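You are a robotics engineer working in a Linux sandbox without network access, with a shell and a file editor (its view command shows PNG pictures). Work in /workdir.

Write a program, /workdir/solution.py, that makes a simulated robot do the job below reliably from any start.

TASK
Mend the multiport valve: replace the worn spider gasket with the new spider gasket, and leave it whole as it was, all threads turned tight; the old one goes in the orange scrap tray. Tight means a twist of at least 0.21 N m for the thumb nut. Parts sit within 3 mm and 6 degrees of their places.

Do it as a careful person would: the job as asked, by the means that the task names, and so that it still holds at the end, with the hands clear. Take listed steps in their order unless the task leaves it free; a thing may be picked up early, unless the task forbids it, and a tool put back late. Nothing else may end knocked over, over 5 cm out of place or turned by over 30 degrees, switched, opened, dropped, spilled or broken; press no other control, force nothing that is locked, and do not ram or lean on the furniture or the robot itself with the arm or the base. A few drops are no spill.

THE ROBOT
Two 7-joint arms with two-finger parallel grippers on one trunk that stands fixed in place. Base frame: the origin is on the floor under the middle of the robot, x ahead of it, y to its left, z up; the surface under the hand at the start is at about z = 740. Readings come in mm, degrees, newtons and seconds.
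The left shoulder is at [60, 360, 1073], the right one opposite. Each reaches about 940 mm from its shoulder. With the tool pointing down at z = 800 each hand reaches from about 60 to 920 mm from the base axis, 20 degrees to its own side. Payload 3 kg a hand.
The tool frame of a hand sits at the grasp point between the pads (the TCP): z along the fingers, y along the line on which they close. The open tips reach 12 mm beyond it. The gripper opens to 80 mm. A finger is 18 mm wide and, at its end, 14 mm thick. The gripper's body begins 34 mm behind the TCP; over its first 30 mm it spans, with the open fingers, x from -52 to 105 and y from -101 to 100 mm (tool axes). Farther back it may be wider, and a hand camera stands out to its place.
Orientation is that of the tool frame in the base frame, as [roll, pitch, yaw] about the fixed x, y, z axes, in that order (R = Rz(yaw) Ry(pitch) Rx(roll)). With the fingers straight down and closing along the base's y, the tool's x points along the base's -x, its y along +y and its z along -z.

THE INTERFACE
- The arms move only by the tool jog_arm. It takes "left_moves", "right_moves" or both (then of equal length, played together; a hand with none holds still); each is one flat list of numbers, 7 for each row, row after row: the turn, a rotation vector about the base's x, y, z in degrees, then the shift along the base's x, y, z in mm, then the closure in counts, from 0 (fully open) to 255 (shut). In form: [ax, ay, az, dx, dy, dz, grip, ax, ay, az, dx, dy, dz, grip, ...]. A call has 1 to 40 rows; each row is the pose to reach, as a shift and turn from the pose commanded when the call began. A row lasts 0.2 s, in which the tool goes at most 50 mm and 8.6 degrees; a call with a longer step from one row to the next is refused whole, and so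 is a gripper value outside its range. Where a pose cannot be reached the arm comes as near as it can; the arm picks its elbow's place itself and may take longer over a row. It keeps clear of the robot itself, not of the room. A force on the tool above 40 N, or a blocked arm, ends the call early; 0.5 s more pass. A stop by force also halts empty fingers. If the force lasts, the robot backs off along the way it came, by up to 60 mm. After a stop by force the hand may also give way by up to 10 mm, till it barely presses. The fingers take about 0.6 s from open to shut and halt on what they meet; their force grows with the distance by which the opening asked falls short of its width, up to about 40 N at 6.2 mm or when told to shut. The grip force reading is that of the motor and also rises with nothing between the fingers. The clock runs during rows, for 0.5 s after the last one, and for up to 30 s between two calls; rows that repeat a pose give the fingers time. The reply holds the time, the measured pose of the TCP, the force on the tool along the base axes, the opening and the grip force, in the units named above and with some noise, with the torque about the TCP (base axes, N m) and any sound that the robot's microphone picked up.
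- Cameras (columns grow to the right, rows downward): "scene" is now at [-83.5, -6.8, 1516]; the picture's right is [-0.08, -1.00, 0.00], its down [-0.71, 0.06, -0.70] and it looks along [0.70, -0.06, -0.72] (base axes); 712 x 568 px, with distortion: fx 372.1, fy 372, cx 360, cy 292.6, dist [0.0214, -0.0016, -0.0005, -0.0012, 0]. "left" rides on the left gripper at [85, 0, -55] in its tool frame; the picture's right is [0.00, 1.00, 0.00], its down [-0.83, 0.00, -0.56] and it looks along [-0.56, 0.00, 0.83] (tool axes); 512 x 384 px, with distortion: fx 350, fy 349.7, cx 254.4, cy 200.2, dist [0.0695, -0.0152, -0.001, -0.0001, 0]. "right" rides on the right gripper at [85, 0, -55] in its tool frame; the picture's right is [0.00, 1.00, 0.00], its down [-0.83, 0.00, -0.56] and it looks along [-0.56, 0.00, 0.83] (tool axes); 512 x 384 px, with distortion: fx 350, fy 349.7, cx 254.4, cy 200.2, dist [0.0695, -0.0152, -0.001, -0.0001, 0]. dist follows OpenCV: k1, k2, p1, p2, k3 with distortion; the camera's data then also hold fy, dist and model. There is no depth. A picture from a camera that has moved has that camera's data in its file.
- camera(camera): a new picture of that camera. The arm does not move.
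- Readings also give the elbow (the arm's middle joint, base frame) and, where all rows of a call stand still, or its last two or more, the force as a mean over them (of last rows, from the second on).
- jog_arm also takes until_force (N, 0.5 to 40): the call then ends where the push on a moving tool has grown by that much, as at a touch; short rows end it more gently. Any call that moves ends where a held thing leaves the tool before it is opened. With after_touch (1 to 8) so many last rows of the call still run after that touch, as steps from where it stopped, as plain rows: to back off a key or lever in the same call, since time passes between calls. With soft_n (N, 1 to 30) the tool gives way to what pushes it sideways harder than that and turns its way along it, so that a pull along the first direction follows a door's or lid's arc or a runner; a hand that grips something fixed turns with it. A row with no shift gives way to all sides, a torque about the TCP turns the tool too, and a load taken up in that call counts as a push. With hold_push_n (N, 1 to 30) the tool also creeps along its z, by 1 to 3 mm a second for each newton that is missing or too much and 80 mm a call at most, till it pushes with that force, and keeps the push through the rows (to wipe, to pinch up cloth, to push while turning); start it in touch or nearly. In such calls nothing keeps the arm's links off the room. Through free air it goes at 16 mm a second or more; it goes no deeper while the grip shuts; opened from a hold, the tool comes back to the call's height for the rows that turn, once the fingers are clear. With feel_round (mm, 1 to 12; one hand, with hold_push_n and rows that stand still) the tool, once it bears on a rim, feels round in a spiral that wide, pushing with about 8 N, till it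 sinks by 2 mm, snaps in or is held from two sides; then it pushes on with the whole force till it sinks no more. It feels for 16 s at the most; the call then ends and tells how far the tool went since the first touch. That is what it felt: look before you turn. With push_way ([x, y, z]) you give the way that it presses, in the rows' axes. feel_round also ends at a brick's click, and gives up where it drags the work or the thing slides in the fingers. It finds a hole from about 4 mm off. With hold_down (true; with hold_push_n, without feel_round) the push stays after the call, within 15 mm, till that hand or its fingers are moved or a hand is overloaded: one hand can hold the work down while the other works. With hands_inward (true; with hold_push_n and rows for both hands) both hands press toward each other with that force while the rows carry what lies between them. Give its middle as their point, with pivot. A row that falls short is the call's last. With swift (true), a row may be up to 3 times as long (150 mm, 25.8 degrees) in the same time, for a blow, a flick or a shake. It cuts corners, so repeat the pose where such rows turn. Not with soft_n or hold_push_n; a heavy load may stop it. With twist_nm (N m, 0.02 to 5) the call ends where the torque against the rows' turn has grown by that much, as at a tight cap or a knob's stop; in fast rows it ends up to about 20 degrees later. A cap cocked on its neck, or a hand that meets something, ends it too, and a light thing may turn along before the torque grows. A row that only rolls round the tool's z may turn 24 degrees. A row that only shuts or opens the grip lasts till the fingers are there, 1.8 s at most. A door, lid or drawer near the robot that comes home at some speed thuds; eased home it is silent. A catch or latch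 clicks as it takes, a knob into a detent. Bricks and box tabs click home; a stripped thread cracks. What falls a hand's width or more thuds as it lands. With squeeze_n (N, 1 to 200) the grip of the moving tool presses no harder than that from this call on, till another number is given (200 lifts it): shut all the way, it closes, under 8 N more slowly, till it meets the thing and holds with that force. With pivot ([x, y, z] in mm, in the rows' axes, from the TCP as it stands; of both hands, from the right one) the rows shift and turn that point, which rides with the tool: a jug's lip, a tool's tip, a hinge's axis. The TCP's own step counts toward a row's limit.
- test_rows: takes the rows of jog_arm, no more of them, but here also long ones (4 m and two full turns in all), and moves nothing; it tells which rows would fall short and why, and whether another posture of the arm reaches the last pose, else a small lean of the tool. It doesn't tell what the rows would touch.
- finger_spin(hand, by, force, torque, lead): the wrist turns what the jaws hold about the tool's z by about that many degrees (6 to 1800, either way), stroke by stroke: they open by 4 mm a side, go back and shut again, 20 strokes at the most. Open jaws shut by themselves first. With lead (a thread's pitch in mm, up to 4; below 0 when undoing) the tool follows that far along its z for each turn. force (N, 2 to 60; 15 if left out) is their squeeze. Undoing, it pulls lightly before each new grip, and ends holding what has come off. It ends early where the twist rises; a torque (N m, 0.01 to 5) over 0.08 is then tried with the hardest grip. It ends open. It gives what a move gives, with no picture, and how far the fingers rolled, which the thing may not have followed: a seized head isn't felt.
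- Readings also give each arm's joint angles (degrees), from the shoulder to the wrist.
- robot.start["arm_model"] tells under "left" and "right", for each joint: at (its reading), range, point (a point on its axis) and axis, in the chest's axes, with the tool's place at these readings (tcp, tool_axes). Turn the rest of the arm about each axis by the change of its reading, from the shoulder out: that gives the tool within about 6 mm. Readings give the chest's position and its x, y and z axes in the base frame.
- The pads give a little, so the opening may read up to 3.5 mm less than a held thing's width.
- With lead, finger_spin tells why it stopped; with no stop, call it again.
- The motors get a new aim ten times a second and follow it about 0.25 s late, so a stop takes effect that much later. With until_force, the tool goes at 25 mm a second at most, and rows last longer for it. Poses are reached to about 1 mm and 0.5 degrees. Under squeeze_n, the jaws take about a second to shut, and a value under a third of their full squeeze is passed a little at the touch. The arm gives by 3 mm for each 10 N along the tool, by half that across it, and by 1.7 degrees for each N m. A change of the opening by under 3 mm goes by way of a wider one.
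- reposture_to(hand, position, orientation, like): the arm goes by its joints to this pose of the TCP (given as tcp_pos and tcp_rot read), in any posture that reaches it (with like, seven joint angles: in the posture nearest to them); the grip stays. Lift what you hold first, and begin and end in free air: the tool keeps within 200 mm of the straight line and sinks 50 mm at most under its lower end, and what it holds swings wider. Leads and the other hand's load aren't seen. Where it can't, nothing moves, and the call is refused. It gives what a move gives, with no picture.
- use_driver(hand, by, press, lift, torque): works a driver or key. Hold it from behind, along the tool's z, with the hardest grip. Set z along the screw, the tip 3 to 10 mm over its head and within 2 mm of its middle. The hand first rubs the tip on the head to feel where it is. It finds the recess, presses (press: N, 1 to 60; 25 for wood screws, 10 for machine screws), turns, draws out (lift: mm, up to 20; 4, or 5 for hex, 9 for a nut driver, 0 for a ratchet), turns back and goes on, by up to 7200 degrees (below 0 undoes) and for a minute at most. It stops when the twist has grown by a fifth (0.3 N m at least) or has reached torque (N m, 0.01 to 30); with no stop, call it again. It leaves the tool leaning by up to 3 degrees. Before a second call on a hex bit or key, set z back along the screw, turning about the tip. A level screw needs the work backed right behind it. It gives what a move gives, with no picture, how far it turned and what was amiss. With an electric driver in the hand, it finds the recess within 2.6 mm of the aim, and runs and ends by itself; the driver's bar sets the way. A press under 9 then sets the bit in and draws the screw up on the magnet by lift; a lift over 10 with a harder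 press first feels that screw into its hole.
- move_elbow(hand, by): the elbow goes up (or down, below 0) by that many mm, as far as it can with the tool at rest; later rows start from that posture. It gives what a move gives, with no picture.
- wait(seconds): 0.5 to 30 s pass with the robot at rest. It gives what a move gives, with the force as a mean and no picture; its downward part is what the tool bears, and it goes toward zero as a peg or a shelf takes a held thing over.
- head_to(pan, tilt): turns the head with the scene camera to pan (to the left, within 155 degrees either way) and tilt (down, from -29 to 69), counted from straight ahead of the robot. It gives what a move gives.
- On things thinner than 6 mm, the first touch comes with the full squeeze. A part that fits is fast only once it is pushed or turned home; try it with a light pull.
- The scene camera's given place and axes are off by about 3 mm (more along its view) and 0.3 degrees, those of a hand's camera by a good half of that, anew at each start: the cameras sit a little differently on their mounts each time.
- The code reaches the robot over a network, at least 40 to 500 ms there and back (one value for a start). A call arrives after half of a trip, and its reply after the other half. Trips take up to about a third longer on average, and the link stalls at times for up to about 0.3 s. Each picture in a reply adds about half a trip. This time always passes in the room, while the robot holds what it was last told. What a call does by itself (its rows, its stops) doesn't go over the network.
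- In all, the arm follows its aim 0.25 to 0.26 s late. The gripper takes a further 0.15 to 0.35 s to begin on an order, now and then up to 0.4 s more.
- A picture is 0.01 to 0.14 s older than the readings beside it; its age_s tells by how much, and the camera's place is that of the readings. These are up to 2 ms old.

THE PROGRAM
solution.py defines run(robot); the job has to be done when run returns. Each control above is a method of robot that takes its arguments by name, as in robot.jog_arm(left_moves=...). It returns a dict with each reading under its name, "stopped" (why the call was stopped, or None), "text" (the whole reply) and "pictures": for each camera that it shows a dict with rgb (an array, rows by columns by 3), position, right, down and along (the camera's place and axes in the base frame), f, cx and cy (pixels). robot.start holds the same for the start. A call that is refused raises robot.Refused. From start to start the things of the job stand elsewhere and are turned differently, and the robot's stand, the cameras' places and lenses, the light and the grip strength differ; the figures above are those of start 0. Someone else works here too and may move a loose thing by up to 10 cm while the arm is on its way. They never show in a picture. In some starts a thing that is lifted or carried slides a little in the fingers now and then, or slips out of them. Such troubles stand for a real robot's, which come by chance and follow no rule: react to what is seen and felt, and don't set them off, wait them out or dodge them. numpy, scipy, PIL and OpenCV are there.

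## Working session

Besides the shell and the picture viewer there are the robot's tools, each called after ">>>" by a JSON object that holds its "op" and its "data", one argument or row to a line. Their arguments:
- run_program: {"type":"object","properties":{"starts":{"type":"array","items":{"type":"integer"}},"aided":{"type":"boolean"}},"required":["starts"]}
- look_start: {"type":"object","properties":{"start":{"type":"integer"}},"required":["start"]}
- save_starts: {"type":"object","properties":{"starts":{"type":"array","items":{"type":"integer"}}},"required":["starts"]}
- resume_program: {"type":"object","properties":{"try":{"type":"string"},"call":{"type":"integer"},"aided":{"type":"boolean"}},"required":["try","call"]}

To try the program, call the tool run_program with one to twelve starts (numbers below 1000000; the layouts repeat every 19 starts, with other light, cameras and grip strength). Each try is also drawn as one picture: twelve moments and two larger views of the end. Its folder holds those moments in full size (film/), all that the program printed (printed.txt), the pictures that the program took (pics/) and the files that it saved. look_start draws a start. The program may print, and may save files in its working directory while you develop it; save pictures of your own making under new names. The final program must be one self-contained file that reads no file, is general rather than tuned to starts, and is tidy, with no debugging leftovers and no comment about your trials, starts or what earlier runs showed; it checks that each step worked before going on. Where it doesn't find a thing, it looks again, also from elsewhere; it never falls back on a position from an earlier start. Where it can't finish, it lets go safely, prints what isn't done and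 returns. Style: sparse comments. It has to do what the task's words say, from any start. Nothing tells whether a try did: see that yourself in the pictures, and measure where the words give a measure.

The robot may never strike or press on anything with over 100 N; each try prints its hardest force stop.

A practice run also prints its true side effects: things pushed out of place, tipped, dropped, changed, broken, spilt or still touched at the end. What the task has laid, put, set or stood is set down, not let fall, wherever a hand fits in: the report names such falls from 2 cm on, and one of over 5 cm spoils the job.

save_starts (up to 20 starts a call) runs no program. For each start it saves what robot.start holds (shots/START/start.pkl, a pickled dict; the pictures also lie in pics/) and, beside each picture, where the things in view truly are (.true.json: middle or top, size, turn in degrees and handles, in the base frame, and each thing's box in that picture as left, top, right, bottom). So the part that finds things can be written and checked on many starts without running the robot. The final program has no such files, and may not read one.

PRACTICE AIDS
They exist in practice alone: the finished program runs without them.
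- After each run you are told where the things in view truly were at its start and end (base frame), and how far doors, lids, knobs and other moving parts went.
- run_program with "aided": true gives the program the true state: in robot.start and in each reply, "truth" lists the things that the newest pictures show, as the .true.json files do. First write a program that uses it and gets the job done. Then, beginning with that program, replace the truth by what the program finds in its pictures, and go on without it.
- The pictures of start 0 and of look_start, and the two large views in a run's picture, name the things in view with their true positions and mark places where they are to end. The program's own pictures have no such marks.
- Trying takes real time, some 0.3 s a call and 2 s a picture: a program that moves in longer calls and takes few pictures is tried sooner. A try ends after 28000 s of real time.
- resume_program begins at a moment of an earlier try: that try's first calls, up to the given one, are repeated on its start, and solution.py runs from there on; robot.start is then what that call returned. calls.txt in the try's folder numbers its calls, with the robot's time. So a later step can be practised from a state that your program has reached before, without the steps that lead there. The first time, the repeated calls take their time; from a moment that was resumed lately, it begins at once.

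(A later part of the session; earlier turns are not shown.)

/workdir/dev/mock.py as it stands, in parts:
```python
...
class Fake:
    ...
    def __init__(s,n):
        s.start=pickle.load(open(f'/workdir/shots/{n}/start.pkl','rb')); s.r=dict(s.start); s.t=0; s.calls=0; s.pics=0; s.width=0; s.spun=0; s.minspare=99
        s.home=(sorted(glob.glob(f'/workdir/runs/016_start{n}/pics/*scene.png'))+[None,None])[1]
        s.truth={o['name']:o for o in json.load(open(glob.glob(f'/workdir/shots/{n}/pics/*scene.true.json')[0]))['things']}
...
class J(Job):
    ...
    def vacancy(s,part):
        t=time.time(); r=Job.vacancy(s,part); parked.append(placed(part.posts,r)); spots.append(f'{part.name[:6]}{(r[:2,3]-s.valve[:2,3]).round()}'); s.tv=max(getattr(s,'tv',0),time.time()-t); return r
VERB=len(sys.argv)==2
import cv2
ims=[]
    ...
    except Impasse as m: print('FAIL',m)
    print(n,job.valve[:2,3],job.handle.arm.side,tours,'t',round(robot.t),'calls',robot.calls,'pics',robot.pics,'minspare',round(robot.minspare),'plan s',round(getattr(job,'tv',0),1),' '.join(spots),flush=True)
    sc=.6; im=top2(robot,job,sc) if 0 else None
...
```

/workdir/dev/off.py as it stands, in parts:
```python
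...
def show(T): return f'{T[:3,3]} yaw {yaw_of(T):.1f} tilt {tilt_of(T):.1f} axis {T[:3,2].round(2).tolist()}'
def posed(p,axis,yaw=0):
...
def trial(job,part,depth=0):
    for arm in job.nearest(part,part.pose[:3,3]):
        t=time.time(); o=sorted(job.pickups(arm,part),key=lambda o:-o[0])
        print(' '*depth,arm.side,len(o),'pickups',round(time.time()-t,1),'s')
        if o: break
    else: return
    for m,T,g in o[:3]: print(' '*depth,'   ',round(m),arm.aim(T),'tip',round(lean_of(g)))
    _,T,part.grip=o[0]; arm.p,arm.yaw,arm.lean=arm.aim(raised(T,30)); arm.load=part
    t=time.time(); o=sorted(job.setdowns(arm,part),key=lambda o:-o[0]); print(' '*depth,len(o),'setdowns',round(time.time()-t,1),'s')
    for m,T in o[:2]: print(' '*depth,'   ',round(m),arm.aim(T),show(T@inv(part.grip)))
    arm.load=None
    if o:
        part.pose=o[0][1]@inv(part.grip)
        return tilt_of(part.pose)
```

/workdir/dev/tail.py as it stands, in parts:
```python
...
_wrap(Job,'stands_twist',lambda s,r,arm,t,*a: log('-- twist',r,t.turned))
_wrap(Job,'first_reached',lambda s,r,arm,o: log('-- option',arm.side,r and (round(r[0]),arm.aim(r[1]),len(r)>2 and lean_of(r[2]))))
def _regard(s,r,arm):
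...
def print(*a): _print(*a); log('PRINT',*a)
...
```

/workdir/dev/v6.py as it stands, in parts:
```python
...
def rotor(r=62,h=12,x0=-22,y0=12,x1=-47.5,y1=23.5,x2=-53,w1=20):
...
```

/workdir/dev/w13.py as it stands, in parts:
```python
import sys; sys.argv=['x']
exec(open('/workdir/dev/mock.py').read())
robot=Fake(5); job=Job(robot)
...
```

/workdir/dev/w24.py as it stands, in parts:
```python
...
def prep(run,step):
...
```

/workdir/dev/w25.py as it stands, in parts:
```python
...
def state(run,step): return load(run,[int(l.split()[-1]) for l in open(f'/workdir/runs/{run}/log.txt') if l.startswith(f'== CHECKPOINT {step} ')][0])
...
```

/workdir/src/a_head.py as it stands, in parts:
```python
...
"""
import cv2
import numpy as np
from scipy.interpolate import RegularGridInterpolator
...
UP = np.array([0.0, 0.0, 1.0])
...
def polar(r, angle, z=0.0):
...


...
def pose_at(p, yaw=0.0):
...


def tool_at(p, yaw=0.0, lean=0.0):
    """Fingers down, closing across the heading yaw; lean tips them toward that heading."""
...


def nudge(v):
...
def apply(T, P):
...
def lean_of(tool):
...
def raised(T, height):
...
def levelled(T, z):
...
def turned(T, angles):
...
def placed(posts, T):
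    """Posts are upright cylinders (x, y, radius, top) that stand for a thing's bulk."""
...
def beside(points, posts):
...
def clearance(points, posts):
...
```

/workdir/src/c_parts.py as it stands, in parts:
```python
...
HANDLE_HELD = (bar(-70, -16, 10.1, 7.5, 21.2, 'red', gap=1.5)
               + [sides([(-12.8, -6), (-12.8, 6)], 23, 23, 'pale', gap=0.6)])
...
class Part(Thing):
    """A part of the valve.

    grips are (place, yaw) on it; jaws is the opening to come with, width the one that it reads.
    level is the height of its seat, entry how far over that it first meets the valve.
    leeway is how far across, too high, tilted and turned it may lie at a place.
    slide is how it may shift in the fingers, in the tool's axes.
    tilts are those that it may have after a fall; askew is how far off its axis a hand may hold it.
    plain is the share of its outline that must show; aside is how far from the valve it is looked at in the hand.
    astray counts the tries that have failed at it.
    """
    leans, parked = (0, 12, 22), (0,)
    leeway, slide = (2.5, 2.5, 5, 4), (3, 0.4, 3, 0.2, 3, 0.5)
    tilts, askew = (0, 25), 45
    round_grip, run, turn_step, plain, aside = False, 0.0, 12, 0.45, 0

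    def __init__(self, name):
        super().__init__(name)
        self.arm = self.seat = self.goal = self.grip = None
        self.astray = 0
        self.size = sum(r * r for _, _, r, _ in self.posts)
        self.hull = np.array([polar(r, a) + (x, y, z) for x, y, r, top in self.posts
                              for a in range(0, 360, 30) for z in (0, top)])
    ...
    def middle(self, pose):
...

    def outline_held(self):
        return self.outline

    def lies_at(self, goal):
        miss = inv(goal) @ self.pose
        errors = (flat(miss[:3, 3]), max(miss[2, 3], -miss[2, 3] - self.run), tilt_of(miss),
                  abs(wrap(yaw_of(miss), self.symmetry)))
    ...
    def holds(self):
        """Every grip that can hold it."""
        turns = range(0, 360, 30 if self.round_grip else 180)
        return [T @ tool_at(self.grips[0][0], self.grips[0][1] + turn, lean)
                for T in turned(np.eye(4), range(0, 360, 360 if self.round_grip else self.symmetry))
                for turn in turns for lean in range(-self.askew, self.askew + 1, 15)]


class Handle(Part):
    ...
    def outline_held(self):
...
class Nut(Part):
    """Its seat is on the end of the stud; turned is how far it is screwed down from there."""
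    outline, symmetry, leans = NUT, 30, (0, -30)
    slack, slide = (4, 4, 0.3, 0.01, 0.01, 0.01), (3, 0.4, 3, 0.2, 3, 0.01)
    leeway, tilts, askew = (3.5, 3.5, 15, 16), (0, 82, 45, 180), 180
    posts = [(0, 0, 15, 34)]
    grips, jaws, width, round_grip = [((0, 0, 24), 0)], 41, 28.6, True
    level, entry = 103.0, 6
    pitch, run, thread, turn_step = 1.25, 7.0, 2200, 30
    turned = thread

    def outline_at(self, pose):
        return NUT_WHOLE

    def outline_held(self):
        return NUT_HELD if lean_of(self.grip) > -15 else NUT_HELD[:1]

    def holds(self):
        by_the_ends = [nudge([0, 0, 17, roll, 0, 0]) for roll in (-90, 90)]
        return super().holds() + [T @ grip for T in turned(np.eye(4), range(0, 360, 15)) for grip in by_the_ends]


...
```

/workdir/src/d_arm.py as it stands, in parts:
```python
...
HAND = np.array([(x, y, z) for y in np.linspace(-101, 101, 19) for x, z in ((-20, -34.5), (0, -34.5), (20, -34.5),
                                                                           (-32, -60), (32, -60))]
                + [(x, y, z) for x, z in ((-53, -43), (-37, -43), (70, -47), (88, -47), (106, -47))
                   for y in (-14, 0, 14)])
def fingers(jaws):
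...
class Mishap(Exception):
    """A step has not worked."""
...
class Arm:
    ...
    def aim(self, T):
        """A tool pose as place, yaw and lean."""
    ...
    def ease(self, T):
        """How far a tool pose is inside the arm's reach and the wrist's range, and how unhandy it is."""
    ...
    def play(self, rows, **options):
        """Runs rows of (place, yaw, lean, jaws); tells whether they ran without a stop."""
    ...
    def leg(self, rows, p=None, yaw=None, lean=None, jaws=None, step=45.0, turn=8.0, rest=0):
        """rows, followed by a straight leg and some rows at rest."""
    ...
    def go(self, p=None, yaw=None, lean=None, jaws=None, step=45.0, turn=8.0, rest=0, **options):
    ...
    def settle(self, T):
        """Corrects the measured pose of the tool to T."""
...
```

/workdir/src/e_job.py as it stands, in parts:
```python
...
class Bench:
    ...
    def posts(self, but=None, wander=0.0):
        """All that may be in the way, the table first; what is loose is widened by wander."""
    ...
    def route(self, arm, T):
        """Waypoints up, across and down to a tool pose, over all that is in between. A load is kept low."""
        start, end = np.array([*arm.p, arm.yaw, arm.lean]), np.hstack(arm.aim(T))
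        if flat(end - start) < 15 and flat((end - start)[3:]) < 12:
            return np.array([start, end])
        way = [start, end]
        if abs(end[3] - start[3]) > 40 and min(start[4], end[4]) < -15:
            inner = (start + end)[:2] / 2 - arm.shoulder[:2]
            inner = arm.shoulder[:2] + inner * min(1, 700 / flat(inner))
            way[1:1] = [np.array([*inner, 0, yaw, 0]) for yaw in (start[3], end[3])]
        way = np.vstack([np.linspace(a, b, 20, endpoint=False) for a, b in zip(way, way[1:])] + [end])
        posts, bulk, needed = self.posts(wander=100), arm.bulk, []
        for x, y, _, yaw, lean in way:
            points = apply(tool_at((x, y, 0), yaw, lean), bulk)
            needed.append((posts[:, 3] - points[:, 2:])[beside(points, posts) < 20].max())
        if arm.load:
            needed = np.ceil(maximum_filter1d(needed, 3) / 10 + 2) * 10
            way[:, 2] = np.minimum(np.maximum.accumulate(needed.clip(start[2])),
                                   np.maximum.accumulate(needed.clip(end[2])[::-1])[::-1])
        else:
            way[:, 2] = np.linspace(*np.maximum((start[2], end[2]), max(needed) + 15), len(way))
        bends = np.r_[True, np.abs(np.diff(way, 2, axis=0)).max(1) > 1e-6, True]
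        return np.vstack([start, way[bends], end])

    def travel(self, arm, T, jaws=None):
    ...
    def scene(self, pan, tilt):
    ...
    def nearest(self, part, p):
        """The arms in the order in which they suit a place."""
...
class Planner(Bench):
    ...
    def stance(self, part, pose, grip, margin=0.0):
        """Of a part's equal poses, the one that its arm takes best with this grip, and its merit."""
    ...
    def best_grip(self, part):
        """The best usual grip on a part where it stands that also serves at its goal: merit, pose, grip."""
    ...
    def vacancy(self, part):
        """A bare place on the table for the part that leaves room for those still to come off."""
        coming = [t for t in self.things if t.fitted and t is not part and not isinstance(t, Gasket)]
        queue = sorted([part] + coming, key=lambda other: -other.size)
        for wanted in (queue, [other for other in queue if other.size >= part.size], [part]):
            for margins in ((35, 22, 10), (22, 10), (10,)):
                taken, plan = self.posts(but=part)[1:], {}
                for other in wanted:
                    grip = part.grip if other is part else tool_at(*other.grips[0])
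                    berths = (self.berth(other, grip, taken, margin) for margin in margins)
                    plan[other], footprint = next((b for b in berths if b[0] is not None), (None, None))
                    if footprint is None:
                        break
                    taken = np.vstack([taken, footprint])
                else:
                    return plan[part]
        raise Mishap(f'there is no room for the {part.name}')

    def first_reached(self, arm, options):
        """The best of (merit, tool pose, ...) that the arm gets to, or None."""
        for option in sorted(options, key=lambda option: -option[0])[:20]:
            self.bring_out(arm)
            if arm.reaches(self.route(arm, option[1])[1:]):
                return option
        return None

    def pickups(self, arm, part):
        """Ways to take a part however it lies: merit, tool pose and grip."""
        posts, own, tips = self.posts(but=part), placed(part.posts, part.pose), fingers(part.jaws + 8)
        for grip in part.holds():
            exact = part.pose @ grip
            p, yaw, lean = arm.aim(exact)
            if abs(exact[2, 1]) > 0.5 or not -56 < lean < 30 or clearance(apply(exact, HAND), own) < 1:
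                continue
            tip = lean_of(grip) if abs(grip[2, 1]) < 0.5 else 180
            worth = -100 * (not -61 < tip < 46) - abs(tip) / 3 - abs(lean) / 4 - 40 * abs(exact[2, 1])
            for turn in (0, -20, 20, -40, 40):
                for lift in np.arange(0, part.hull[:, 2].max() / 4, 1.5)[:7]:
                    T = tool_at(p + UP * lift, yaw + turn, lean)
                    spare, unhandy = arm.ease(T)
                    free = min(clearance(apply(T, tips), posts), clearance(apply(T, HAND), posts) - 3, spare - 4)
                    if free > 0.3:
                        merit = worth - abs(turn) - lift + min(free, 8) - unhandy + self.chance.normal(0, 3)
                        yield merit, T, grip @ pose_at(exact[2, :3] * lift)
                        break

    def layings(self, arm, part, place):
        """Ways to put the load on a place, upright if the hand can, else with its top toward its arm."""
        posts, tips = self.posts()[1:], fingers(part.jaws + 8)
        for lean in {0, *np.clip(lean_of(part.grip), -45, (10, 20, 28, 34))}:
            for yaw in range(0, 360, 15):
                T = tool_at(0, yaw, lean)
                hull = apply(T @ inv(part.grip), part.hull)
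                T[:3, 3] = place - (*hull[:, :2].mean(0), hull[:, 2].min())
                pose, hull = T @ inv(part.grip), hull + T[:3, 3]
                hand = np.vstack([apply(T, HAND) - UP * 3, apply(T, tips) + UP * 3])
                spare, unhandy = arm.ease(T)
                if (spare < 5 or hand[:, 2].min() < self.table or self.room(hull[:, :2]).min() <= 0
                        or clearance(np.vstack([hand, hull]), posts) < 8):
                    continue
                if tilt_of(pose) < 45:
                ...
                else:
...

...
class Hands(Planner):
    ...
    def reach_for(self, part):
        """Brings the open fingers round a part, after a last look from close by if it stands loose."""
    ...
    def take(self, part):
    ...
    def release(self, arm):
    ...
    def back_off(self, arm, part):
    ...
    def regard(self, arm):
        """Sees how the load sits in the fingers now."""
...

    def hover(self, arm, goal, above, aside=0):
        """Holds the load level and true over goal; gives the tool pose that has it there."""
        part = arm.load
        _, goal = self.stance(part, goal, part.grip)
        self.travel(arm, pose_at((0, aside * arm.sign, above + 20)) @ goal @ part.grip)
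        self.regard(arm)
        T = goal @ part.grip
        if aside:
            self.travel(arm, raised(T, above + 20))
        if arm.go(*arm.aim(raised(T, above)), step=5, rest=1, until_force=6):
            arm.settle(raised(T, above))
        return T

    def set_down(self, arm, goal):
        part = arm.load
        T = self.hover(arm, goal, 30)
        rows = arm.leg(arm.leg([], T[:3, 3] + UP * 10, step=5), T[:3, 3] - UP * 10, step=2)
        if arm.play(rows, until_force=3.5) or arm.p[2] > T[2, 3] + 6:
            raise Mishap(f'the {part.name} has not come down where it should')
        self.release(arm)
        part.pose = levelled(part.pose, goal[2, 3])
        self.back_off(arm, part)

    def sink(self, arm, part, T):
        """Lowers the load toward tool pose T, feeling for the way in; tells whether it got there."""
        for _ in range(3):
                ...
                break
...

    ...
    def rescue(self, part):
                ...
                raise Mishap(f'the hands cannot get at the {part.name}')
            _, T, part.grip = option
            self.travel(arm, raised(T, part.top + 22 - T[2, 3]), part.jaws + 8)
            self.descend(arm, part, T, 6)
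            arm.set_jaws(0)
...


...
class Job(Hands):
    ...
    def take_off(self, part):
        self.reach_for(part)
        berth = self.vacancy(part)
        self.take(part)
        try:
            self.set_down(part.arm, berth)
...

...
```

```bash
cd /workdir && cat > dev/w29.py <<'E'
exec(open('/workdir/dev/w25.py').read().split("if __name__")[0])
import collections
def samples(job,rng,n):
    V=job.valve[:3,3]; p=job.nuts[2]; posts=job.posts(but=p)[1:]
    while n:
        s=rng.choice([-1,1])
        if rng.random()<.4: at=V+(rng.uniform(-50,110),s*rng.uniform(100,150),0); d=rng.uniform(20,180)
        else: at=V+(rng.uniform(-30,60),s*rng.uniform(160,300),0); d=rng.uniform(20,110)
        c=at+polar(d,rng.uniform(0,360),12)
        if c[0]<V[0]-160: n-=1; yield None; continue
        if c[0]>V[0]+195: continue
        ax=polar(np.sin(np.radians(74)),rng.uniform(0,360),np.cos(np.radians(74)))
        P=posed(c-17*ax,ax,rng.uniform(0,30))
        pts=apply(P,[(0,0,3),(0,0,17),(0,0,31)]); d=beside(pts,posts)
        hit=(d<np.array([[7],[9],[13]])).any(0)
        if (posts[hit,3]>job.table+8).any(): continue
        if hit.any(): P[2,3]+=posts[hit,3].max()-job.table
        n-=1; yield P
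if __name__=='__main__':
  tot=collections.Counter()
  for run in sys.argv[1:]:
    job=state(run,2); p=job.nuts[2]; V=job.valve[:3,3]; out=collections.Counter(); bad=[]
    for P in samples(job,np.random.default_rng(1),150):
        if P is None: out['off']+=1; continue
        p.pose=P
        ok=any(next(job.pickups(arm,p),None) for arm in job.nearest(p,P[:3,3]))
        out['ok' if ok else 'none']+=1
        if not ok: bad.append(tuple(int(x) for x in (p.middle(P)-V)[:2].round()))
    print(run,V,dict(out),bad,flush=True); tot+=out
  print(tot)
E
(time python3 dev/w29.py 027_start114 027_start121 027_start118 > /tmp/a.txt 2>&1 ) 2>&1 | grep real & python3 dev/w29.py 027_start126 027_start120 027_start131 > /tmp/b.txt 2>&1; wait; cat /tmp/a.txt /tmp/b.txt; ls runs | grep 027
```

```text
real	6m2.288s
027_start114 [ 681.1 -110.6  740.2] {'ok': 136, 'none': 13, 'off': 1} [(50, 97), (161, 28), (126, 67), (111, 96), (110, -68), (141, 84), (69, 90), (108, 48), (57, -95), (126, 27), (-56, 125), (74, 73), (55, -91)]
027_start121 [730.1  39.1 740.4] {'ok': 131, 'none': 18, 'off': 1} [(50, 97), (161, 28), (126, 67), (111, 96), (110, -68), (81, -95), (116, -111), (70, -113), (141, 84), (103, -100), (96, -117), (108, 48), (57, -95), (162, 74), (20, 292), (126, 27), (74, 73), (55, -91)]
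027_start118 [ 780.1 -110.2  740. ] {'none': 43, 'ok': 106, 'off': 1} [(152, -197), (50, 97), (126, 67), (111, 96), (110, -68), (-25, -128), (81, -95), (116, -111), (126, 138), (70, -113), (112, 108), (141, 84), (77, -151), (103, -100), (60, 159), (69, 90), (96, -117), (108, 48), (50, 131), (57, -95), (0, 131), (74, -151), (82, -160), (171, -255), (126, 27), (138, 134), (57, 118), (74, 73), (55, -91), (127, 148), (94, 156), (71, 166), (106, 119), (130, 205), (94, 150), (135, 16), (71, -72), (125, -94), (78, 153), (64, -72), (138, 304), (119, -92), (84, 132)]
Counter({'ok': 373, 'none': 74, 'off': 3})
027_start126 [779.3 -59.6 740.3] {'none': 44, 'ok': 105, 'off': 1} [(50, 97), (126, 67), (111, 96), (110, -68), (-25, -128), (81, -95), (116, -111), (126, 138), (70, -113), (112, 108), (141, 84), (77, -151), (103, -100), (60, 159), (69, 90), (96, -117), (108, 48), (50, 131), (57, -95), (56, -164), (74, -151), (82, -160), (56, -167), (161, 188), (126, 27), (138, 134), (57, 118), (74, 73), (55, -91), (127, 148), (94, 156), (71, 166), (106, 119), (94, 150), (135, 16), (71, -72), (125, -94), (48, -121), (64, -72), (119, -92), (84, 132), (41, -128), (56, -120), (154, 150)]
Traceback (most recent call last):
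  File "/workdir/dev/w29.py", line 22, in <module>
    job=state(run,2); p=job.nuts[2]; V=job.valve[:3,3]; out=collections.Counter(); bad=[]
  File "<string>", line 2, in state
FileNotFoundError: [Errno 2] No such file or directory: '/workdir/runs/027_start120/log.txt'
027_start114
027_start117
027_start118
027_start121
027_start122
027_start124
027_start125
027_start126
027_start129
027_start130
027_start131
027_start132
```

```bash
cd /workdir && cat > dev/w30.py <<'E'
exec(open('/workdir/dev/w29.py').read().split("if __name__")[0])
job=state(sys.argv[1],2); p=job.nuts[2]; V=job.valve[:3,3]
posts=job.posts(but=p)
# map: can any tool pose put the fingers round a nut here (free yaw, lean), with shift along y / x, lift
def best(c,jaws,shift,lift,leans,rolls=(0,)):
    near=posts[beside(c[None],posts)[0]<190]; tips=fingers(jaws); m=-99,None
    for arm in (job.left,job.right):
        for yaw in range(0,360,10):
            for lean in leans:
              for roll in rolls:
                for s in {shift,-shift}:
                    T=tool_at(c+UP*lift,yaw,lean)@nudge([0,0,0,roll,0,0])@pose_at((0,s,0))
                    sp=arm.ease(T)[0]-4
                    if sp<m[0]: continue
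                    f=min(sp,clearance(apply(T,HAND),near)-3)
                    if f<m[0]: continue
                    f=min(f,clearance(apply(T,tips),near))
                    if f>m[0]: m=f,(arm.side,yaw,lean,s)
                    if f>0.3: return True
    return False
L=(0,10,20,28,-10,-20,-30,-45)
print(V)
for x in range(180,-61,-20):
    row=''
    for y in range(220,-221,-20):
        c=V+(x,y,14)
        d=beside(c[None],posts[1:])[0]; hit=d<12
        if (posts[1:][hit,3]>job.table+8).any(): row+=' #'; continue
        if hit.any(): c[2]+=posts[1:][hit,3].max()-job.table
        row+=' '+('.' if best(c,49,0,7,L) else 's' if best(c,80,18,7,L) else 'r' if best(c,49,0,10,L,(-15,15,-30,30)) else 'p' if best(c,0,14,22,L) else 'X')
    print(f'{x:4d}',row,flush=True)
E
python3 dev/w30.py 027_start118 > /tmp/a.txt 2>&1 & python3 dev/w30.py 027_start121 > /tmp/b.txt 2>&1; wait; cat /tmp/a.txt /tmp/b.txt
```

```text
Traceback (most recent call last):
  File "/workdir/dev/w30.py", line 1, in <module>
    exec(open('/workdir/dev/w29.py').read().split("if __name__")[0])
    ~~~~^^^^^^^^^^^^^^^^^^^^^^^^^^^^^^^^^^^^^^^^^^^^^^^^^^^^^^^^^^^^
  File "<string>", line 1
    exec(open('/workdir/dev/w25.py').read().split("
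                                                  ^
SyntaxError: unterminated string literal (detected at line 1)
Traceback (most recent call last):
  File "/workdir/dev/w30.py", line 1, in <module>
    exec(open('/workdir/dev/w29.py').read().split("if __name__")[0])
    ~~~~^^^^^^^^^^^^^^^^^^^^^^^^^^^^^^^^^^^^^^^^^^^^^^^^^^^^^^^^^^^^
  File "<string>", line 1
    exec(open('/workdir/dev/w25.py').read().split("
                                                  ^
SyntaxError: unterminated string literal (detected at line 1)
```

```bash
cd /workdir && sed -i "1s/.*/exec(open('\/workdir\/dev\/w25.py').read().split('if __name__')[0])/" dev/w30.py && (python3 dev/w30.py 027_start118 > /tmp/a.txt 2>&1 & python3 dev/w30.py 027_start121 > /tmp/b.txt 2>&1; wait; cat /tmp/a.txt /tmp/b.txt)
```

```text
[ 780.1 -110.2  740. ]
 180  # # # # # # # # # # # # # # # # # X X X X X X
 160  # # # # # # # # X X X X X X X X X X p s p p p
 140  X X X X X X X X X X X X X X X X X s . . . . .
 120  . s X X X X X X X X # # # X X X r . . . . r #
 100  . . . s X X X X X X # # # # X X r s . r p # #
  80  . . . s X X X X X X # # # # X X r r . s # # #
  60  . . . . r X X X # # # # # # # X r . . . # # #
  40  . . . . . X # # # # # # # # # X p . . . # # #
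  20  . . . . . # # # # # # # # # # # # # . . # # #
   0  . . . . . # # # # # # # # # # # # # . . # # #
 -20  . . . . . # # # # # # # # # # # # # . . # # #
 -40  . . . . . s # # # # # # # # # # # s . . . # #
 -60  . . . . . . # # # # # # # # # # # s . . s . #
[730.1  39.1 740.4]
 180  . . . . . . s p X X # # # # # # # # # # # # #
 160  . . . . . . . s X X X X X X X # # # # # # # #
 140  . . . . . . . r X X X X X X X X X p . p # # #
 120  . . . . . . . r X X # # # X X X r s . . . . .
 100  # . . . . . . r X X # # # X X X r s . . . . .
  80  . . . . . . . r p X # # # X X X r s . . . . .
  60  . . . . . . s p # # # # # # # p r . . . . . .
  40  . . . . . . s X # # # # # # # X p . . . . . .
  20  . . . . . # # # # # # # # # # # # # . . . . .
   0  . . . . . # # # # # # # # # # # # # . . . . .
 -20  . . . . . # # # # # # # # # # # # # . . . . .
 -40  . . . . . s # # # # # # # # # # # s . . . . .
 -60  . . . . . . # # # # # # # # # # # . . . . . .
```

```bash
cd /workdir && rm -rf /tmp/src_028 && cp -r src /tmp/src_028 && python3 - <<'E'
import re
def sub(f,a,b):
    s=open(f).read(); assert s.count(a)==1,(f,a,s.count(a)); open(f,'w').write(s.replace(a,b))
e='/workdir/src/e_job.py'; c='/workdir/src/c_parts.py'; h='/workdir/src/a_head.py'
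sub(h,'import cv2\n','from itertools import product\n\nimport cv2\n')
sub(c,"""    tilts are those that it may have after a fall; askew is how far off its axis a hand may hold it.
""","""    tilts are those that it may have after a fall; askew is how far off its axis a hand may hold it,
    shove how far the closing fingers may push it along the table.
""")
sub(c,"    tilts, askew = (0, 25), 45\n","    tilts, askew, shove = (0, 25), 45, 0\n")
sub(c,"leeway, tilts, askew = (3.5, 3.5, 15, 16), (0, 82, 45, 180), 180","leeway, tilts, askew, shove = (3.5, 3.5, 15, 16), (0, 82, 45, 180), 180, 15")
sub(c,"for turn in turns for lean in range(-self.askew, self.askew + 1, 15)]","for turn in turns for lean in range(-self.askew, self.askew + 1, 9)]")
sub(c,"""    def outline_held(self):
        return HANDLE_HELD
""","""    def outline_held(self):
        return HANDLE_HELD

    def holds(self):
        return [pose_at((x, 0, 0)) @ grip for x, grip in product((0, -35, -70), super().holds())]
""")
sub(c,"for T in turned(np.eye(4), range(0, 360, 15)) for grip in by_the_ends]","for T in turned(np.eye(4), range(0, 360, 10)) for grip in by_the_ends]")
s=open(e).read()
a=s.index("    def pickups(self"); b=s.index("    def layings(self")
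s=s[:a]+'''    def pickups(self, arm, part):
        """Ways to take a part however it lies: merit, tool pose, opening and grip."""
        posts, own = self.posts(but=part), placed(part.posts, part.pose)
        posts = posts[beside(own, posts).min(0) < 180]
        lifts = np.arange(0, part.hull[:, 2].max() / 4, 1.5)[:7]
        strays = sorted(product(range(-40, 41, 10), {0, part.shove, -part.shove}, lifts), key=lambda s: np.abs(s).sum())
        for grip in part.holds():
            exact = part.pose @ grip
            p, yaw, lean = arm.aim(exact)
            if abs(exact[2, 1]) > 0.5 or not -56 < lean < 30 or clearance(apply(exact, HAND), own) < 1:
                continue
            tip = lean_of(grip) if abs(grip[2, 1]) < 0.5 else 180
            worth = -100 * (not -61 < tip < 46) - abs(tip) / 3 - abs(lean) / 4 - 40 * abs(exact[2, 1])
            for turn, shove, lift in strays:
                T = tool_at(p + UP * lift, yaw + turn, lean) @ pose_at((0, shove, 0))
                (spare, unhandy), jaws = arm.ease(T), part.jaws + 8 + 2 * abs(shove)
                if spare < 4:
                    continue
                free = min(clearance(apply(T, fingers(jaws)), posts), clearance(apply(T, HAND), posts) - 3)
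                if free > 0.3:
                    merit = worth - abs(turn) - abs(shove) - lift + min(free, spare - 4, 8) - unhandy
                    yield merit + self.chance.normal(0, 3), T, jaws, grip @ pose_at(exact[2, :3] * lift)
                    break

'''+s[b:]
open(e,'w').write(s)
sub(e,"""            _, T, part.grip = option
            self.travel(arm, raised(T, part.top + 22 - T[2, 3]), part.jaws + 8)
""","""            _, T, jaws, part.grip = option
            self.travel(arm, raised(T, part.top + 22 - T[2, 3]), jaws)
""")
# berth with either arm
sub(e,"""                else:
                    return plan[part]
        raise Mishap(f'there is no room for the {part.name}')
""","""                else:
                    return plan[part]
        return None

    def choose_berth(self, part):
        \"\"\"Where a part is to wait; the other arm takes over if its own has no room for it.\"\"\"
        for arm in sorted((self.left, self.right), key=lambda arm: arm is not part.arm):
            part.arm = arm
            merit, part.pose, part.grip = self.best_grip(part)
            berth = self.vacancy(part) if merit > 0 else None
            if berth is not None:
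                return berth
        raise Mishap(f'there is no room for the {part.name}')
""")
sub(e,"""        self.reach_for(part)
        berth = self.vacancy(part)
        self.take(part)
""","""        berth = self.choose_berth(part)
        self.reach_for(part)
        self.take(part)
""")
s=open(e).read()
a=s.index("    def hover(self"); b=s.index("    def sink(self")
s=s[:a]+'''    def hover(self, arm, goal, above, aside=0):
        """Brings the load over goal; gives the tool pose that has it there, level and true."""
        part = arm.load
        _, goal = self.stance(part, goal, part.grip)
        self.travel(arm, pose_at((0, aside * arm.sign, above + 18)) @ goal @ part.grip)
        self.regard(arm)
        T = goal @ part.grip
        if aside:
            self.travel(arm, raised(T, above + 18))
        arm.go(*arm.aim(raised(T, above)), step=5, rest=1, until_force=6)
        return T

    def set_down(self, arm, goal):
        part = arm.load
        T = self.hover(arm, goal, 7)
        if arm.go(T[:3, 3] - UP * 12, step=2, until_force=3.5) or arm.p[2] > T[2, 3] + 6:
            raise Mishap(f'the {part.name} has not come down where it should')
        self.release(arm)
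        part.pose = levelled(part.pose, goal[2, 3])
        self.back_off(arm, part)

'''+s[b:]
open(e,'w').write(s)
E
grep -n "def seat" -A14 src/e_job.py; grep -h "regard handle" -A4 runs/027_start114/log.txt | cut -c1-220 | head -30
```

```text
481:    def seat(self, arm, part):
482-        for _ in range(3):
483-            T = self.hover(arm, part.seat, part.entry + 4, part.aside)
484-            if self.sink(arm, part, T):
485-                break
486-            arm.go(np.append(arm.p[:2], T[2, 3] + part.entry + 8), step=5)
487-        else:
488-            raise Mishap(f'the {part.name} does not go home')
489-        self.release(arm)
490-        part.pose, part.fitted = part.seat, True
491-
492-    def inspect(self, arm, part):
493-        """Looks whether a part that has been let go sits in its place."""
494-        view, model, home = arm.snap(), part.outline_at(part.seat), raised(part.seat, -part.run)
495-        part.pose, share = fit([view], model, home, (3,) * 6, pose_at(part.middle(home)))
-- regard handle slide [-0.88 -0.21 -0.04] [-0.01 -0.51 -0.06] q [1. 1. 1. 1. 1. 1. 1. 1.] 
#35 87.7 jog right_m=6,until_f=6 p[649.9 119.4 785.1] r[-179.9 -0.8 -135.2] F[-0.7 -0.7 0.4] Mz-0.03 w25.8 g32.7 j7 2.9
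#36 88.7 jog right_m=2 p[650.2 118.5 783.9] r[179.8 -0.4 -135.2] F[-0.7 -0.1 -0.3] Mz0.03 w25.8 g32.8 j7 2.7
#37 89.6 jog right_m=2 p[650.2 118.6 785.0] r[-179.9 -0.7 -134.8] F[-0.7 -1.1 -0.1] Mz0.04 w25.8 g33.1 j7 2.4
#38 92.5 jog right_m=14,until_f=3.5 p[650.7 118.8 754.8] r[-179.9 -0.4 -134.7] F[0.0 0.1 -0.9] Mz0.0 w25.8 g33.2 j7 2.3
--
-- regard handle slide [-0.48 -0.28 -0.84] [0.   0.3  0.53] q [1. 1. 1. 1. 1. 1. 1. 1.] 
#453 1235.1 jog right_m=6,until_f=6 p[681.2 -111.5 908.5] r[179.9 -0.1 -179.7] F[0.3 0.3 -1.0] Mz0.02 w25.5 g32.8 j7 36.6
#454 1236.1 jog right_m=2 p[681.2 -109.9 908.7] r[179.9 0.5 -179.2] F[0.1 0.1 -0.9] Mz0.0 w25.5 g33.2 j7 36.5
#455 1237.0 jog right_m=2 p[680.7 -109.8 908.5] r[179.9 0.5 -179.7] F[1.3 0.3 0.0] Mz-0.02 w25.5 g32.9 j7 37.0
#456 1238.8 jog right_m=12,until_f=5 p[680.7 -110.5 902.7] r[179.9 0.5 -179.8] F[-0.4 0.5 0.4] Mz0.06 w25.5 g32.7 j7 37.1
```

```bash
cd /workdir && python3 - <<'E'
def sub(f,a,b):
    s=open(f).read(); assert s.count(a)==1,(f,a,s.count(a)); open(f,'w').write(s.replace(a,b))
e='/workdir/src/e_job.py'
s=open(e).read()
a=s.index("    def hover(self"); b=s.index("    def sink(self")
s=s[:a]+'''    def hover(self, arm, goal, above, aside=0):
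        """Brings the load over goal; gives the tool pose that has it there, level and true."""
        part = arm.load
        _, goal = self.stance(part, goal, part.grip)
        self.travel(arm, pose_at((0, aside * arm.sign, above)) @ goal @ part.grip)
        self.regard(arm)
        T = goal @ part.grip
        if aside:
            self.travel(arm, raised(T, above))
        return T

    def set_down(self, arm, goal):
        part = arm.load
        p, yaw, lean = arm.aim(self.hover(arm, goal, 25))
        rows = arm.leg(arm.leg([], p + UP * 10, yaw, lean, step=5, turn=3), p - UP * 10, step=2)
        if arm.play(rows, until_force=3.5) or arm.p[2] > p[2] + 6:
            raise Mishap(f'the {part.name} has not come down where it should')
        self.release(arm)
        part.pose = levelled(part.pose, goal[2, 3])
        self.back_off(arm, part)

'''+s[b:]
open(e,'w').write(s)
sub(e,"""            T = self.hover(arm, part.seat, part.entry + 4, part.aside)
""","""            T = self.hover(arm, part.seat, part.entry + 24, part.aside)
            ready = raised(T, part.entry + 4)
            if arm.go(*arm.aim(ready), step=5, rest=1, until_force=6):
                arm.settle(ready)
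""")
sub(e,"needed = np.ceil(maximum_filter1d(needed, 3) / 10 + 2) * 10","needed = np.ceil(maximum_filter1d(needed, 3) / 5) * 5 + 18")
E
sed -i 's/    _,T,part.grip=o\[0\]/    _,T,_,part.grip=o[0]/; s/for m,T,g in o\[:3\]/for m,T,j,g in o[:3]/' dev/off.py
sed -i "s/len(r)>2 and lean_of(r\[2\])/len(r)>2 and (r[2],lean_of(r[3]))/" dev/tail.py
grep -h "scrap worn" -A45 runs/027_start114/log.txt | sed -n '/== set_down/,$p' | cut -c1-200 | head -14
cat > dev/w31.py <<'E'
exec(open('/workdir/dev/w25.py').read().split('if __name__')[0])
job=state('028_start311',3); p=job.nuts[2]; p.fitted=False; p.pose=posed([864.4,-75,748.9],[-.92,-.27,.28],11); trial(job,p)
job=state('028_start309',13); p=job.handle; p.fitted=False; p.pose=posed([788.5,184.9,740.2],[.02,.02,1],-2); trial(job,p)
job=state('028_start306',6); p=job.worn; p.fitted=False; p.pose=posed([758.3,14.3,777.5],[.27,.54,.8],120.2); trial(job,p)
job=state('027_start129',10); p=job.nuts[2]; p.pose=posed([812,-368.6,754],[.23,.97,.1],0); trial(job,p); trial(job,p)
job=state('028_start316',5); t=time.time(); print(show(job.choose_berth(job.rotor)),job.rotor.arm.side,time.time()-t)
E
python3 dev/w31.py
```

```text
== set_down
#149 449.3 jog left_mo=29 p[675.2 309.4 805.6] r[179.9 -0.3 144.2] F[0.1 -0.2 -0.2] Mz-0.01 w6.1 g32.8 j7 -21.3
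#150 449.3 cam camera=left
-- regard worn gasket slide [ 0.37 -0.04 -1.27] [-0.04  2.83  0.06] q [0.89 0.9  0.89 0.89 0.9  0.08 0.9  0.9 ] 
#151 451.4 jog left_mo=6,until_f=6 p[676.2 308.1 785.6] r[180.0 2.7 144.2] F[-0.4 -0.7 0.7] Mz-0.02 w6.1 g33.2 j7 -21.9
#152 452.4 jog left_mo=2 p[675.1 307.9 785.2] r[180.0 2.7 144.2] F[0.4 0.5 -0.4] Mz0.02 w6.1 g32.6 j7 -21.8
#153 455.1 jog left_mo=15,until_f=3.5 p[674.8 306.1 756.9] r[-180.0 2.6 144.1] F[-0.2 1.0 0.1] Mz0.03 w6.1 g32.9 j7 -21.1
     >> stopped in row 11 (left hand): the force on the tool changed by as much as was asked; the commanded pose now lies on the row's line, as far along as the tool got
#154 456.4 jog left_mo=2 p[674.7 306.0 756.8] r[-180.0 2.6 144.1] F[-0.3 0.4 -0.5] Mz0.01 w18.1 g0.0 j7 -21.1
#155 457.6 jog left_mo=3 p[674.4 306.6 779.5] r[-180.0 2.7 144.1] F[0.5 -0.2 0.7] Mz0.01 w18.1 g0.0 j7 -21.6
#156 459.8 jog left_mo=8 p[654.6 294.8 890.9] r[179.7 0.3 173.5] F[0.9 -0.6 0.1] Mz-0.04 w80.0 g0.1 j7 4.5
#157 459.8 cam camera=left
-- spot scrap tray [700.18 288.99 739.82] yaw -0.1 tilt 0.3 q [0.75 0.41 0.54 0.43]
-- locate scrap tray [700.18 288.99 739.82] yaw -0.1 tilt 0.3 
 right 2 pickups 1.8 s
     -237 (array([838.4, -90.4, 758.2]), np.float64(136.35581710101724), np.float64(-45.81633660507176)) tip 179
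     -240 (array([838.4, -90.4, 758.2]), np.float64(136.35581710101724), np.float64(-35.74839508677184)) tip 175
 429 setdowns 0.8 s
     -98 (array([ 737.5, -572.7,  757.6]), np.float64(60.0), np.float64(9.999999999999996)) [ 755.1 -578.7  755.1] yaw -30.0 tilt 90.0 axis [-0.87, 0.5, -0.0]
     -99 (array([ 757.7, -552.2,  757.9]), np.float64(60.0), np.float64(7.016709298534876e-15)) [ 775.1 -558.7  754.9] yaw -30.0 tilt 90.0 axis [-0.87, 0.5, -0.0]
 left 8 pickups 0.5 s
     -29 (array([718.8, 187.6, 756. ]), np.float64(-21.988573169033195), np.float64(16.8983184792905)) tip 18
     -31 (array([718.8, 187.6, 756. ]), np.float64(-201.98857316903317), np.float64(-16.898318479290484)) tip -18
     -32 (array([718.8, 187.6, 756. ]), np.float64(-201.98857316903317), np.float64(-25.89972494123135)) tip -27
 411 setdowns 2.5 s
     27 (array([726.6, 258.7, 754.9]), np.float64(-15.0), np.float64(18.000000000000004)) [794.2 240.6 740.4] yaw -15.0 tilt 0.0 axis [0.0, 0.0, 1.0]
     26 (array([735.5, 259.9, 754.9]), np.float64(7.105427357601002e-15), np.float64(18.000000000000007)) [805.5 259.9 740.4] yaw -0.0 tilt 0.0 axis [-0.0, 0.0, 1.0]
 left 0 pickups 0.1 s
 right 0 pickups 0.1 s
 right 0 pickups 1.7 s
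 left 0 pickups 0.9 s
 right 0 pickups 1.6 s
 left 0 pickups 0.9 s
[759.1 539.6 740.3] yaw 0.0 tilt 0.0 axis [0.0, 0.0, 1.0] left 0.25858545303344727
```

```bash
cd /workdir && cat > dev/w31.py <<'E'
exec(open('/workdir/dev/w24.py').read().split('if __name__')[0])
job=prep('027_start129',10); p=job.nuts[2]; p.pose=posed([812,-368.6,754],[.23,.97,.1],0); trial(job,p); trial(job,p)
E
python3 dev/w31.py; (python3 dev/w29.py 027_start118 > /tmp/a.txt 2>&1 & python3 dev/mock.py 0 2 4 5 7 12 13 17 > /tmp/b.txt 2>&1; wait; cat /tmp/a.txt /tmp/b.txt)
```

```text
 right 46 pickups 0.4 s
     -57 (array([ 817.5, -345.4,  762.4]), np.float64(88.01648380978654), np.float64(-39.87519885594963)) tip 45
     -66 (array([ 817.5, -345.4,  762.4]), np.float64(94.94982997128639), np.float64(-49.2285513381711)) tip 36
     -68 (array([ 817.5, -345.4,  762.4]), np.float64(98.01648380978654), np.float64(-48.88369826081604)) tip 36
 426 setdowns 0.7 s
     1 (array([ 694.8, -618.6,  768.3]), np.float64(0.0), np.float64(34.00000000000001)) [ 695.8 -620.   743.1] yaw -90.0 tilt 11.0 axis [0.19, 0.0, 0.98]
     0 (array([ 686.1, -606.6,  768.3]), np.float64(-30.00000000000003), np.float64(34.00000000000001)) [ 686.3 -608.3  743.1] yaw -120.0 tilt 11.0 axis [0.17, -0.1, 0.98]
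 right 113 pickups 0.2 s
     7 (array([ 700.4, -620. ,  766.6]), np.float64(0.0), np.float64(-1.999999999999996)) tip 9
     5 (array([ 700.4, -620. ,  766.6]), np.float64(-29.542080478037875), np.float64(-9.598458424935988)) tip 0
     2 (array([ 700.4, -620. ,  766.6]), np.float64(0.0), np.float64(-10.999999999999995)) tip 0
 426 setdowns 0.7 s
     35 (array([ 699.1, -620. ,  764.2]), np.float64(-30.00000000000003), np.float64(9.000000000000007)) [ 699.1 -620.   740.2] yaw -120.0 tilt 0.0 axis [-0.0, 0.0, 1.0]
     34 (array([ 709.1, -630. ,  764.2]), np.float64(-45.000000000000014), np.float64(9.000000000000007)) [ 709.1 -630.   740.2] yaw -135.0 tilt 0.0 axis [-0.0, 0.0, 1.0]
027_start118 [ 780.1 -110.2  740. ] {'none': 32, 'ok': 117, 'off': 1} [(152, -197), (50, 97), (126, 67), (111, 96), (110, -68), (81, -95), (126, 138), (70, -113), (112, 108), (141, 84), (103, -100), (69, 90), (108, 48), (50, 131), (57, -95), (171, -255), (126, 27), (138, 134), (57, 118), (74, 73), (55, -91), (127, 148), (106, 119), (94, 150), (135, 16), (71, -72), (125, -94), (78, 153), (64, -72), (138, 304), (119, -92), (84, 132)]
Counter({'ok': 117, 'none': 32, 'off': 1})
0 [ 680. -110.] right [1, 4, 3] t 777 calls 244 pics 48 minspare 99 plan s 0.3 handle[-10. 240.] thumb [  90. -190.] thumb [ 50. 180.] thumb [  90. -270.] cover[  70. -600.] rotor[ -30. -200.]
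2 [ 730. -110.] right [1, 4, 3] t 785 calls 242 pics 48 minspare 99 plan s 0.2 handle[-40. 180.] thumb [ -50. -390.] thumb [ 20. 230.] thumb [ -90. -450.] cover[   0. -240.] rotor[ -30. -560.]
4 [ 780. -110.] right [1, 4, 3] t 938 calls 308 pics 48 minspare 99 plan s 0.2 handle[ -50. -650.] thumb [ -80. -170.] <thumb -30> swing 78 thumb [ 30. 240.] thumb [-100. -350.] cover[   0. -480.] rotor[-80. 200.] <worn  12> <thumb -30> <thumb -30> swing 78
5 [780.  40.] left [1, 4, 3] t 972 calls 334 pics 48 minspare 99 plan s 0.4 handle[-60. 690.] thumb [-100. -150.] <thumb -30> swing 58 thumb [-110.  520.] thumb [ -40. -460.] cover[-60. 210.] rotor[-20. 590.] <thumb -30> <thumb -30> swing 58
7 [730.  40.] left [1, 4, 3] t 942 calls 307 pics 48 minspare 99 plan s 0.2 handle[-110.  650.] thumb [100. 240.] <thumb -30> swing 78 thumb [ -70. -170.] thumb [   0. -190.] cover[-60. 210.] rotor[ 10. 610.] <thumb -30> <thumb -30> swing 78
12 [780. -60.] right [1, 4, 3] t 947 calls 311 pics 48 minspare 99 plan s 0.4 handle[-120. -160.] thumb [-100.  170.] <thumb -30> swing 72 thumb [-30. 190.] thumb [  40. -400.] cover[ -40. -500.] rotor[ -40. -650.] <worn  12> <thumb -30> <thumb -30> swing 72
13 [ 780. -110.] right [1, 4, 3] t 937 calls 307 pics 48 minspare 99 plan s 0.3 handle[ -90. -320.] thumb [-60. 170.] <thumb -30> swing 78 thumb [-40. 240.] thumb [-110.  210.] cover[ -10. -560.] rotor[ -30. -200.] <worn  12> <thumb -30> <thumb -30> swing 78
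17 [680.  40.] left [1, 4, 3] t 785 calls 244 pics 48 minspare 99 plan s 0.3 handle[ 80. 180.] thumb [140. 240.] thumb [-70. 230.] thumb [ -30. -180.] cover[ 60. 630.] rotor[-80. 570.]
```

```bash
cd /workdir && tail -5 dev/mock.py; python3 dev/mock.py 4 5 7 12 | cut -c1-60
```

```text
        im[(job.room(P[:,:2])<3).reshape(X.shape)]//=2
        px=lambda x,y:(int((850-y+V[1])*sc),int((270-x+V[0])*sc))
        cv2.circle(im,px(*job.handle.arm.shoulder[:2]),int(785*sc),(0,255,255),1)
        for x,y,r,_ in np.vstack([job.fixtures[1:]]+parked): cv2.circle(im,px(x,y),int(r*sc),(0,255,0),1)
        cv2.imwrite(f'/tmp/plan{n}.png',im)
4 [ 780. -110.] right [1, 4, 3] t 938 calls 308 pics 48 mins
5 [780.  40.] left [1, 4, 3] t 972 calls 334 pics 48 minspar
7 [730.  40.] left [1, 4, 3] t 942 calls 307 pics 48 minspar
12 [780. -60.] right [1, 4, 3] t 947 calls 311 pics 48 minsp
```

```bash
cd /workdir && python3 -c "
import cv2,numpy as np
cv2.imwrite('dev/m.png',np.vstack([cv2.imread(f'/tmp/plan{n}.png') for n in (4,5,7,12)]))" && echo ok
```

```text
ok
```

View /workdir/dev/m.png

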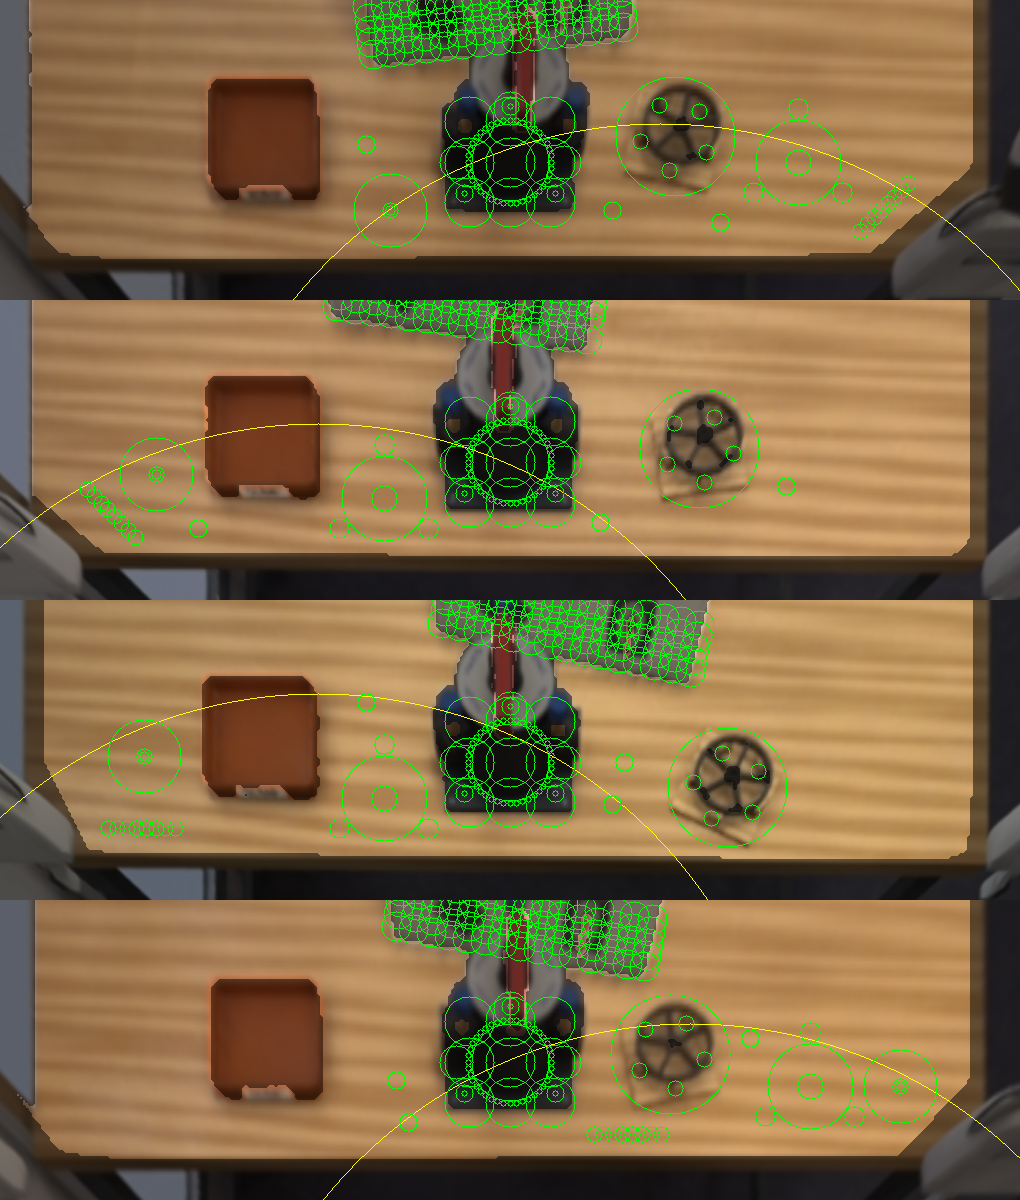

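```bash
cd /workdir && ls shots | tr '\n' ' '; python3 - <<'E'
def sub(f,a,b):
    s=open(f).read(); assert s.count(a)==1,(f,a,s.count(a)); open(f,'w').write(s.replace(a,b))
sub('/workdir/dev/mock.py',"s.home=(sorted(glob.glob(f'/workdir/runs/016_start{n}/pics/*scene.png'))+[None,None])[1]",
"s.home=[sorted(glob.glob(d+'/pics/*scene.png'))[1] for d in sorted(glob.glob('/workdir/runs/02[678]_start*'))+glob.glob('/workdir/runs/016_start*') if int(d.split('start')[-1])%19==n][0]")
sub('/workdir/dev/mock.py',"spots.append(f'{part.name[:6]}{(r[:2,3]-s.valve[:2,3]).round()}')","spots.append(f'{part.name[:2]}{part.name[-1]}{part.arm.side[0].upper()}{tuple(int(v) for v in (r[:2,3]-s.valve[:2,3]).round())}'.replace(' ',''))")
sub('/workdir/dev/mock.py',"r=Job.vacancy(s,part); parked","r=Job.vacancy(s,part)\n        if r is None: return r\n        parked")
sub('/workdir/dev/mock.py',"tours,'t',round(robot.t),'calls',robot.calls,'pics',robot.pics,'minspare',round(robot.minspare),'plan s'","'t',round(robot.t),'minspare',round(robot.minspare),'plan s'")
E
echo; (python3 dev/mock.py 0 1 2 3 4 5 6 7 8 > /tmp/a.txt 2>&1 & python3 dev/mock.py 9 10 11 12 13 14 15 16 17 18 > /tmp/b.txt 2>&1; wait; cat /tmp/a.txt /tmp/b.txt)
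```

```text
0 1 10 11 12 13 14 15 16 17 18 2 3 4 5 6 7 8 9 
0 [ 680. -110.] right t 774 minspare 99 plan s 0.3 haeR(-30,230) th1R(90,-190) th2L(30,180) th3R(90,-270) corR(80,-590) rorR(-30,-200)
1 [680. -60.] right t 787 minspare 99 plan s 0.3 haeR(-30,-190) th1R(-40,190) th2L(40,180) th3R(-60,-530) corR(70,-620) rorR(120,-220)
2 [ 730. -110.] right t 785 minspare 99 plan s 0.2 haeR(-40,180) th1R(-50,-390) th2L(20,230) th3R(-90,-450) corR(0,-240) rorR(-30,-560)
3 [ 680. -110.] right t 781 minspare 99 plan s 0.5 haeR(-10,240) th1R(-10,-180) th2L(50,180) th3R(-70,-220) corR(70,-590) rorR(120,-230)
4 [ 780. -110.] right t 933 minspare 99 plan s 0.3 haeR(-100,-170) th1R(-30,-620) <thumb -30> swing 78 th2L(30,240) th3R(-100,-330) corR(-30,-480) rorR(-80,200) <worn  12> <thumb -30> <thumb -30> swing 78
5 [780.  40.] left t 974 minspare 99 plan s 0.7 haeL(-30,680) th1L(-100,-150) <thumb -30> swing 58 th2L(40,260) th3R(-40,-470) corL(-60,210) rorL(-60,580) <thumb -30> <thumb -30> swing 58
6 [680.  40.] left t 786 minspare 99 plan s 0.4 haeL(80,190) th1L(140,250) th2L(-70,240) th3R(-40,-180) corL(70,640) rorL(-70,580)
7 [730.  40.] left t 939 minspare 99 plan s 0.9 haeL(-30,670) th1L(100,240) <thumb -30> swing 78 th2L(-70,-170) th3R(0,-190) corL(-60,210) rorL(50,590) <thumb -30> <thumb -30> swing 78
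8 [680. -10.] right t 791 minspare 99 plan s 0.3 haeR(-90,-180) th1R(-70,170) th2L(0,190) th3R(120,-450) corR(-40,-480) rorR(60,-620)
Traceback (most recent call last):
  File "/workdir/dev/mock.py", line 69, in <module>
    robot=Fake(n); job=J(robot); spots=[]; parked=[]; tours=[]
  File "/workdir/dev/mock.py", line 11, in __init__
    s.home=[sorted(glob.glob(d+'/pics/*scene.png'))[1] for d in sorted(glob.glob('/workdir/runs/02[678]_start*'))+glob.glob('/workdir/runs/016_start*') if int(d.split('start')[-1])%19==n][0]
           ~~~~~~~~~~~~~~~~~~~~~~~~~~~~~~~~~~~~~~~~~~~~~~~~~~~~~~~~~~~~~~~~~~~~~~~~~~~~~~~~~~~~~~~~~~~~~~~~~~~~~~~~~~~~~~~~~~~~~~~~~~~~~~~~~~~~~~~~~~~~~~~~~~~~~~~~~~~~~~~~~~~~~~~~~~~~~~~~^^^
IndexError: list index out of range
```

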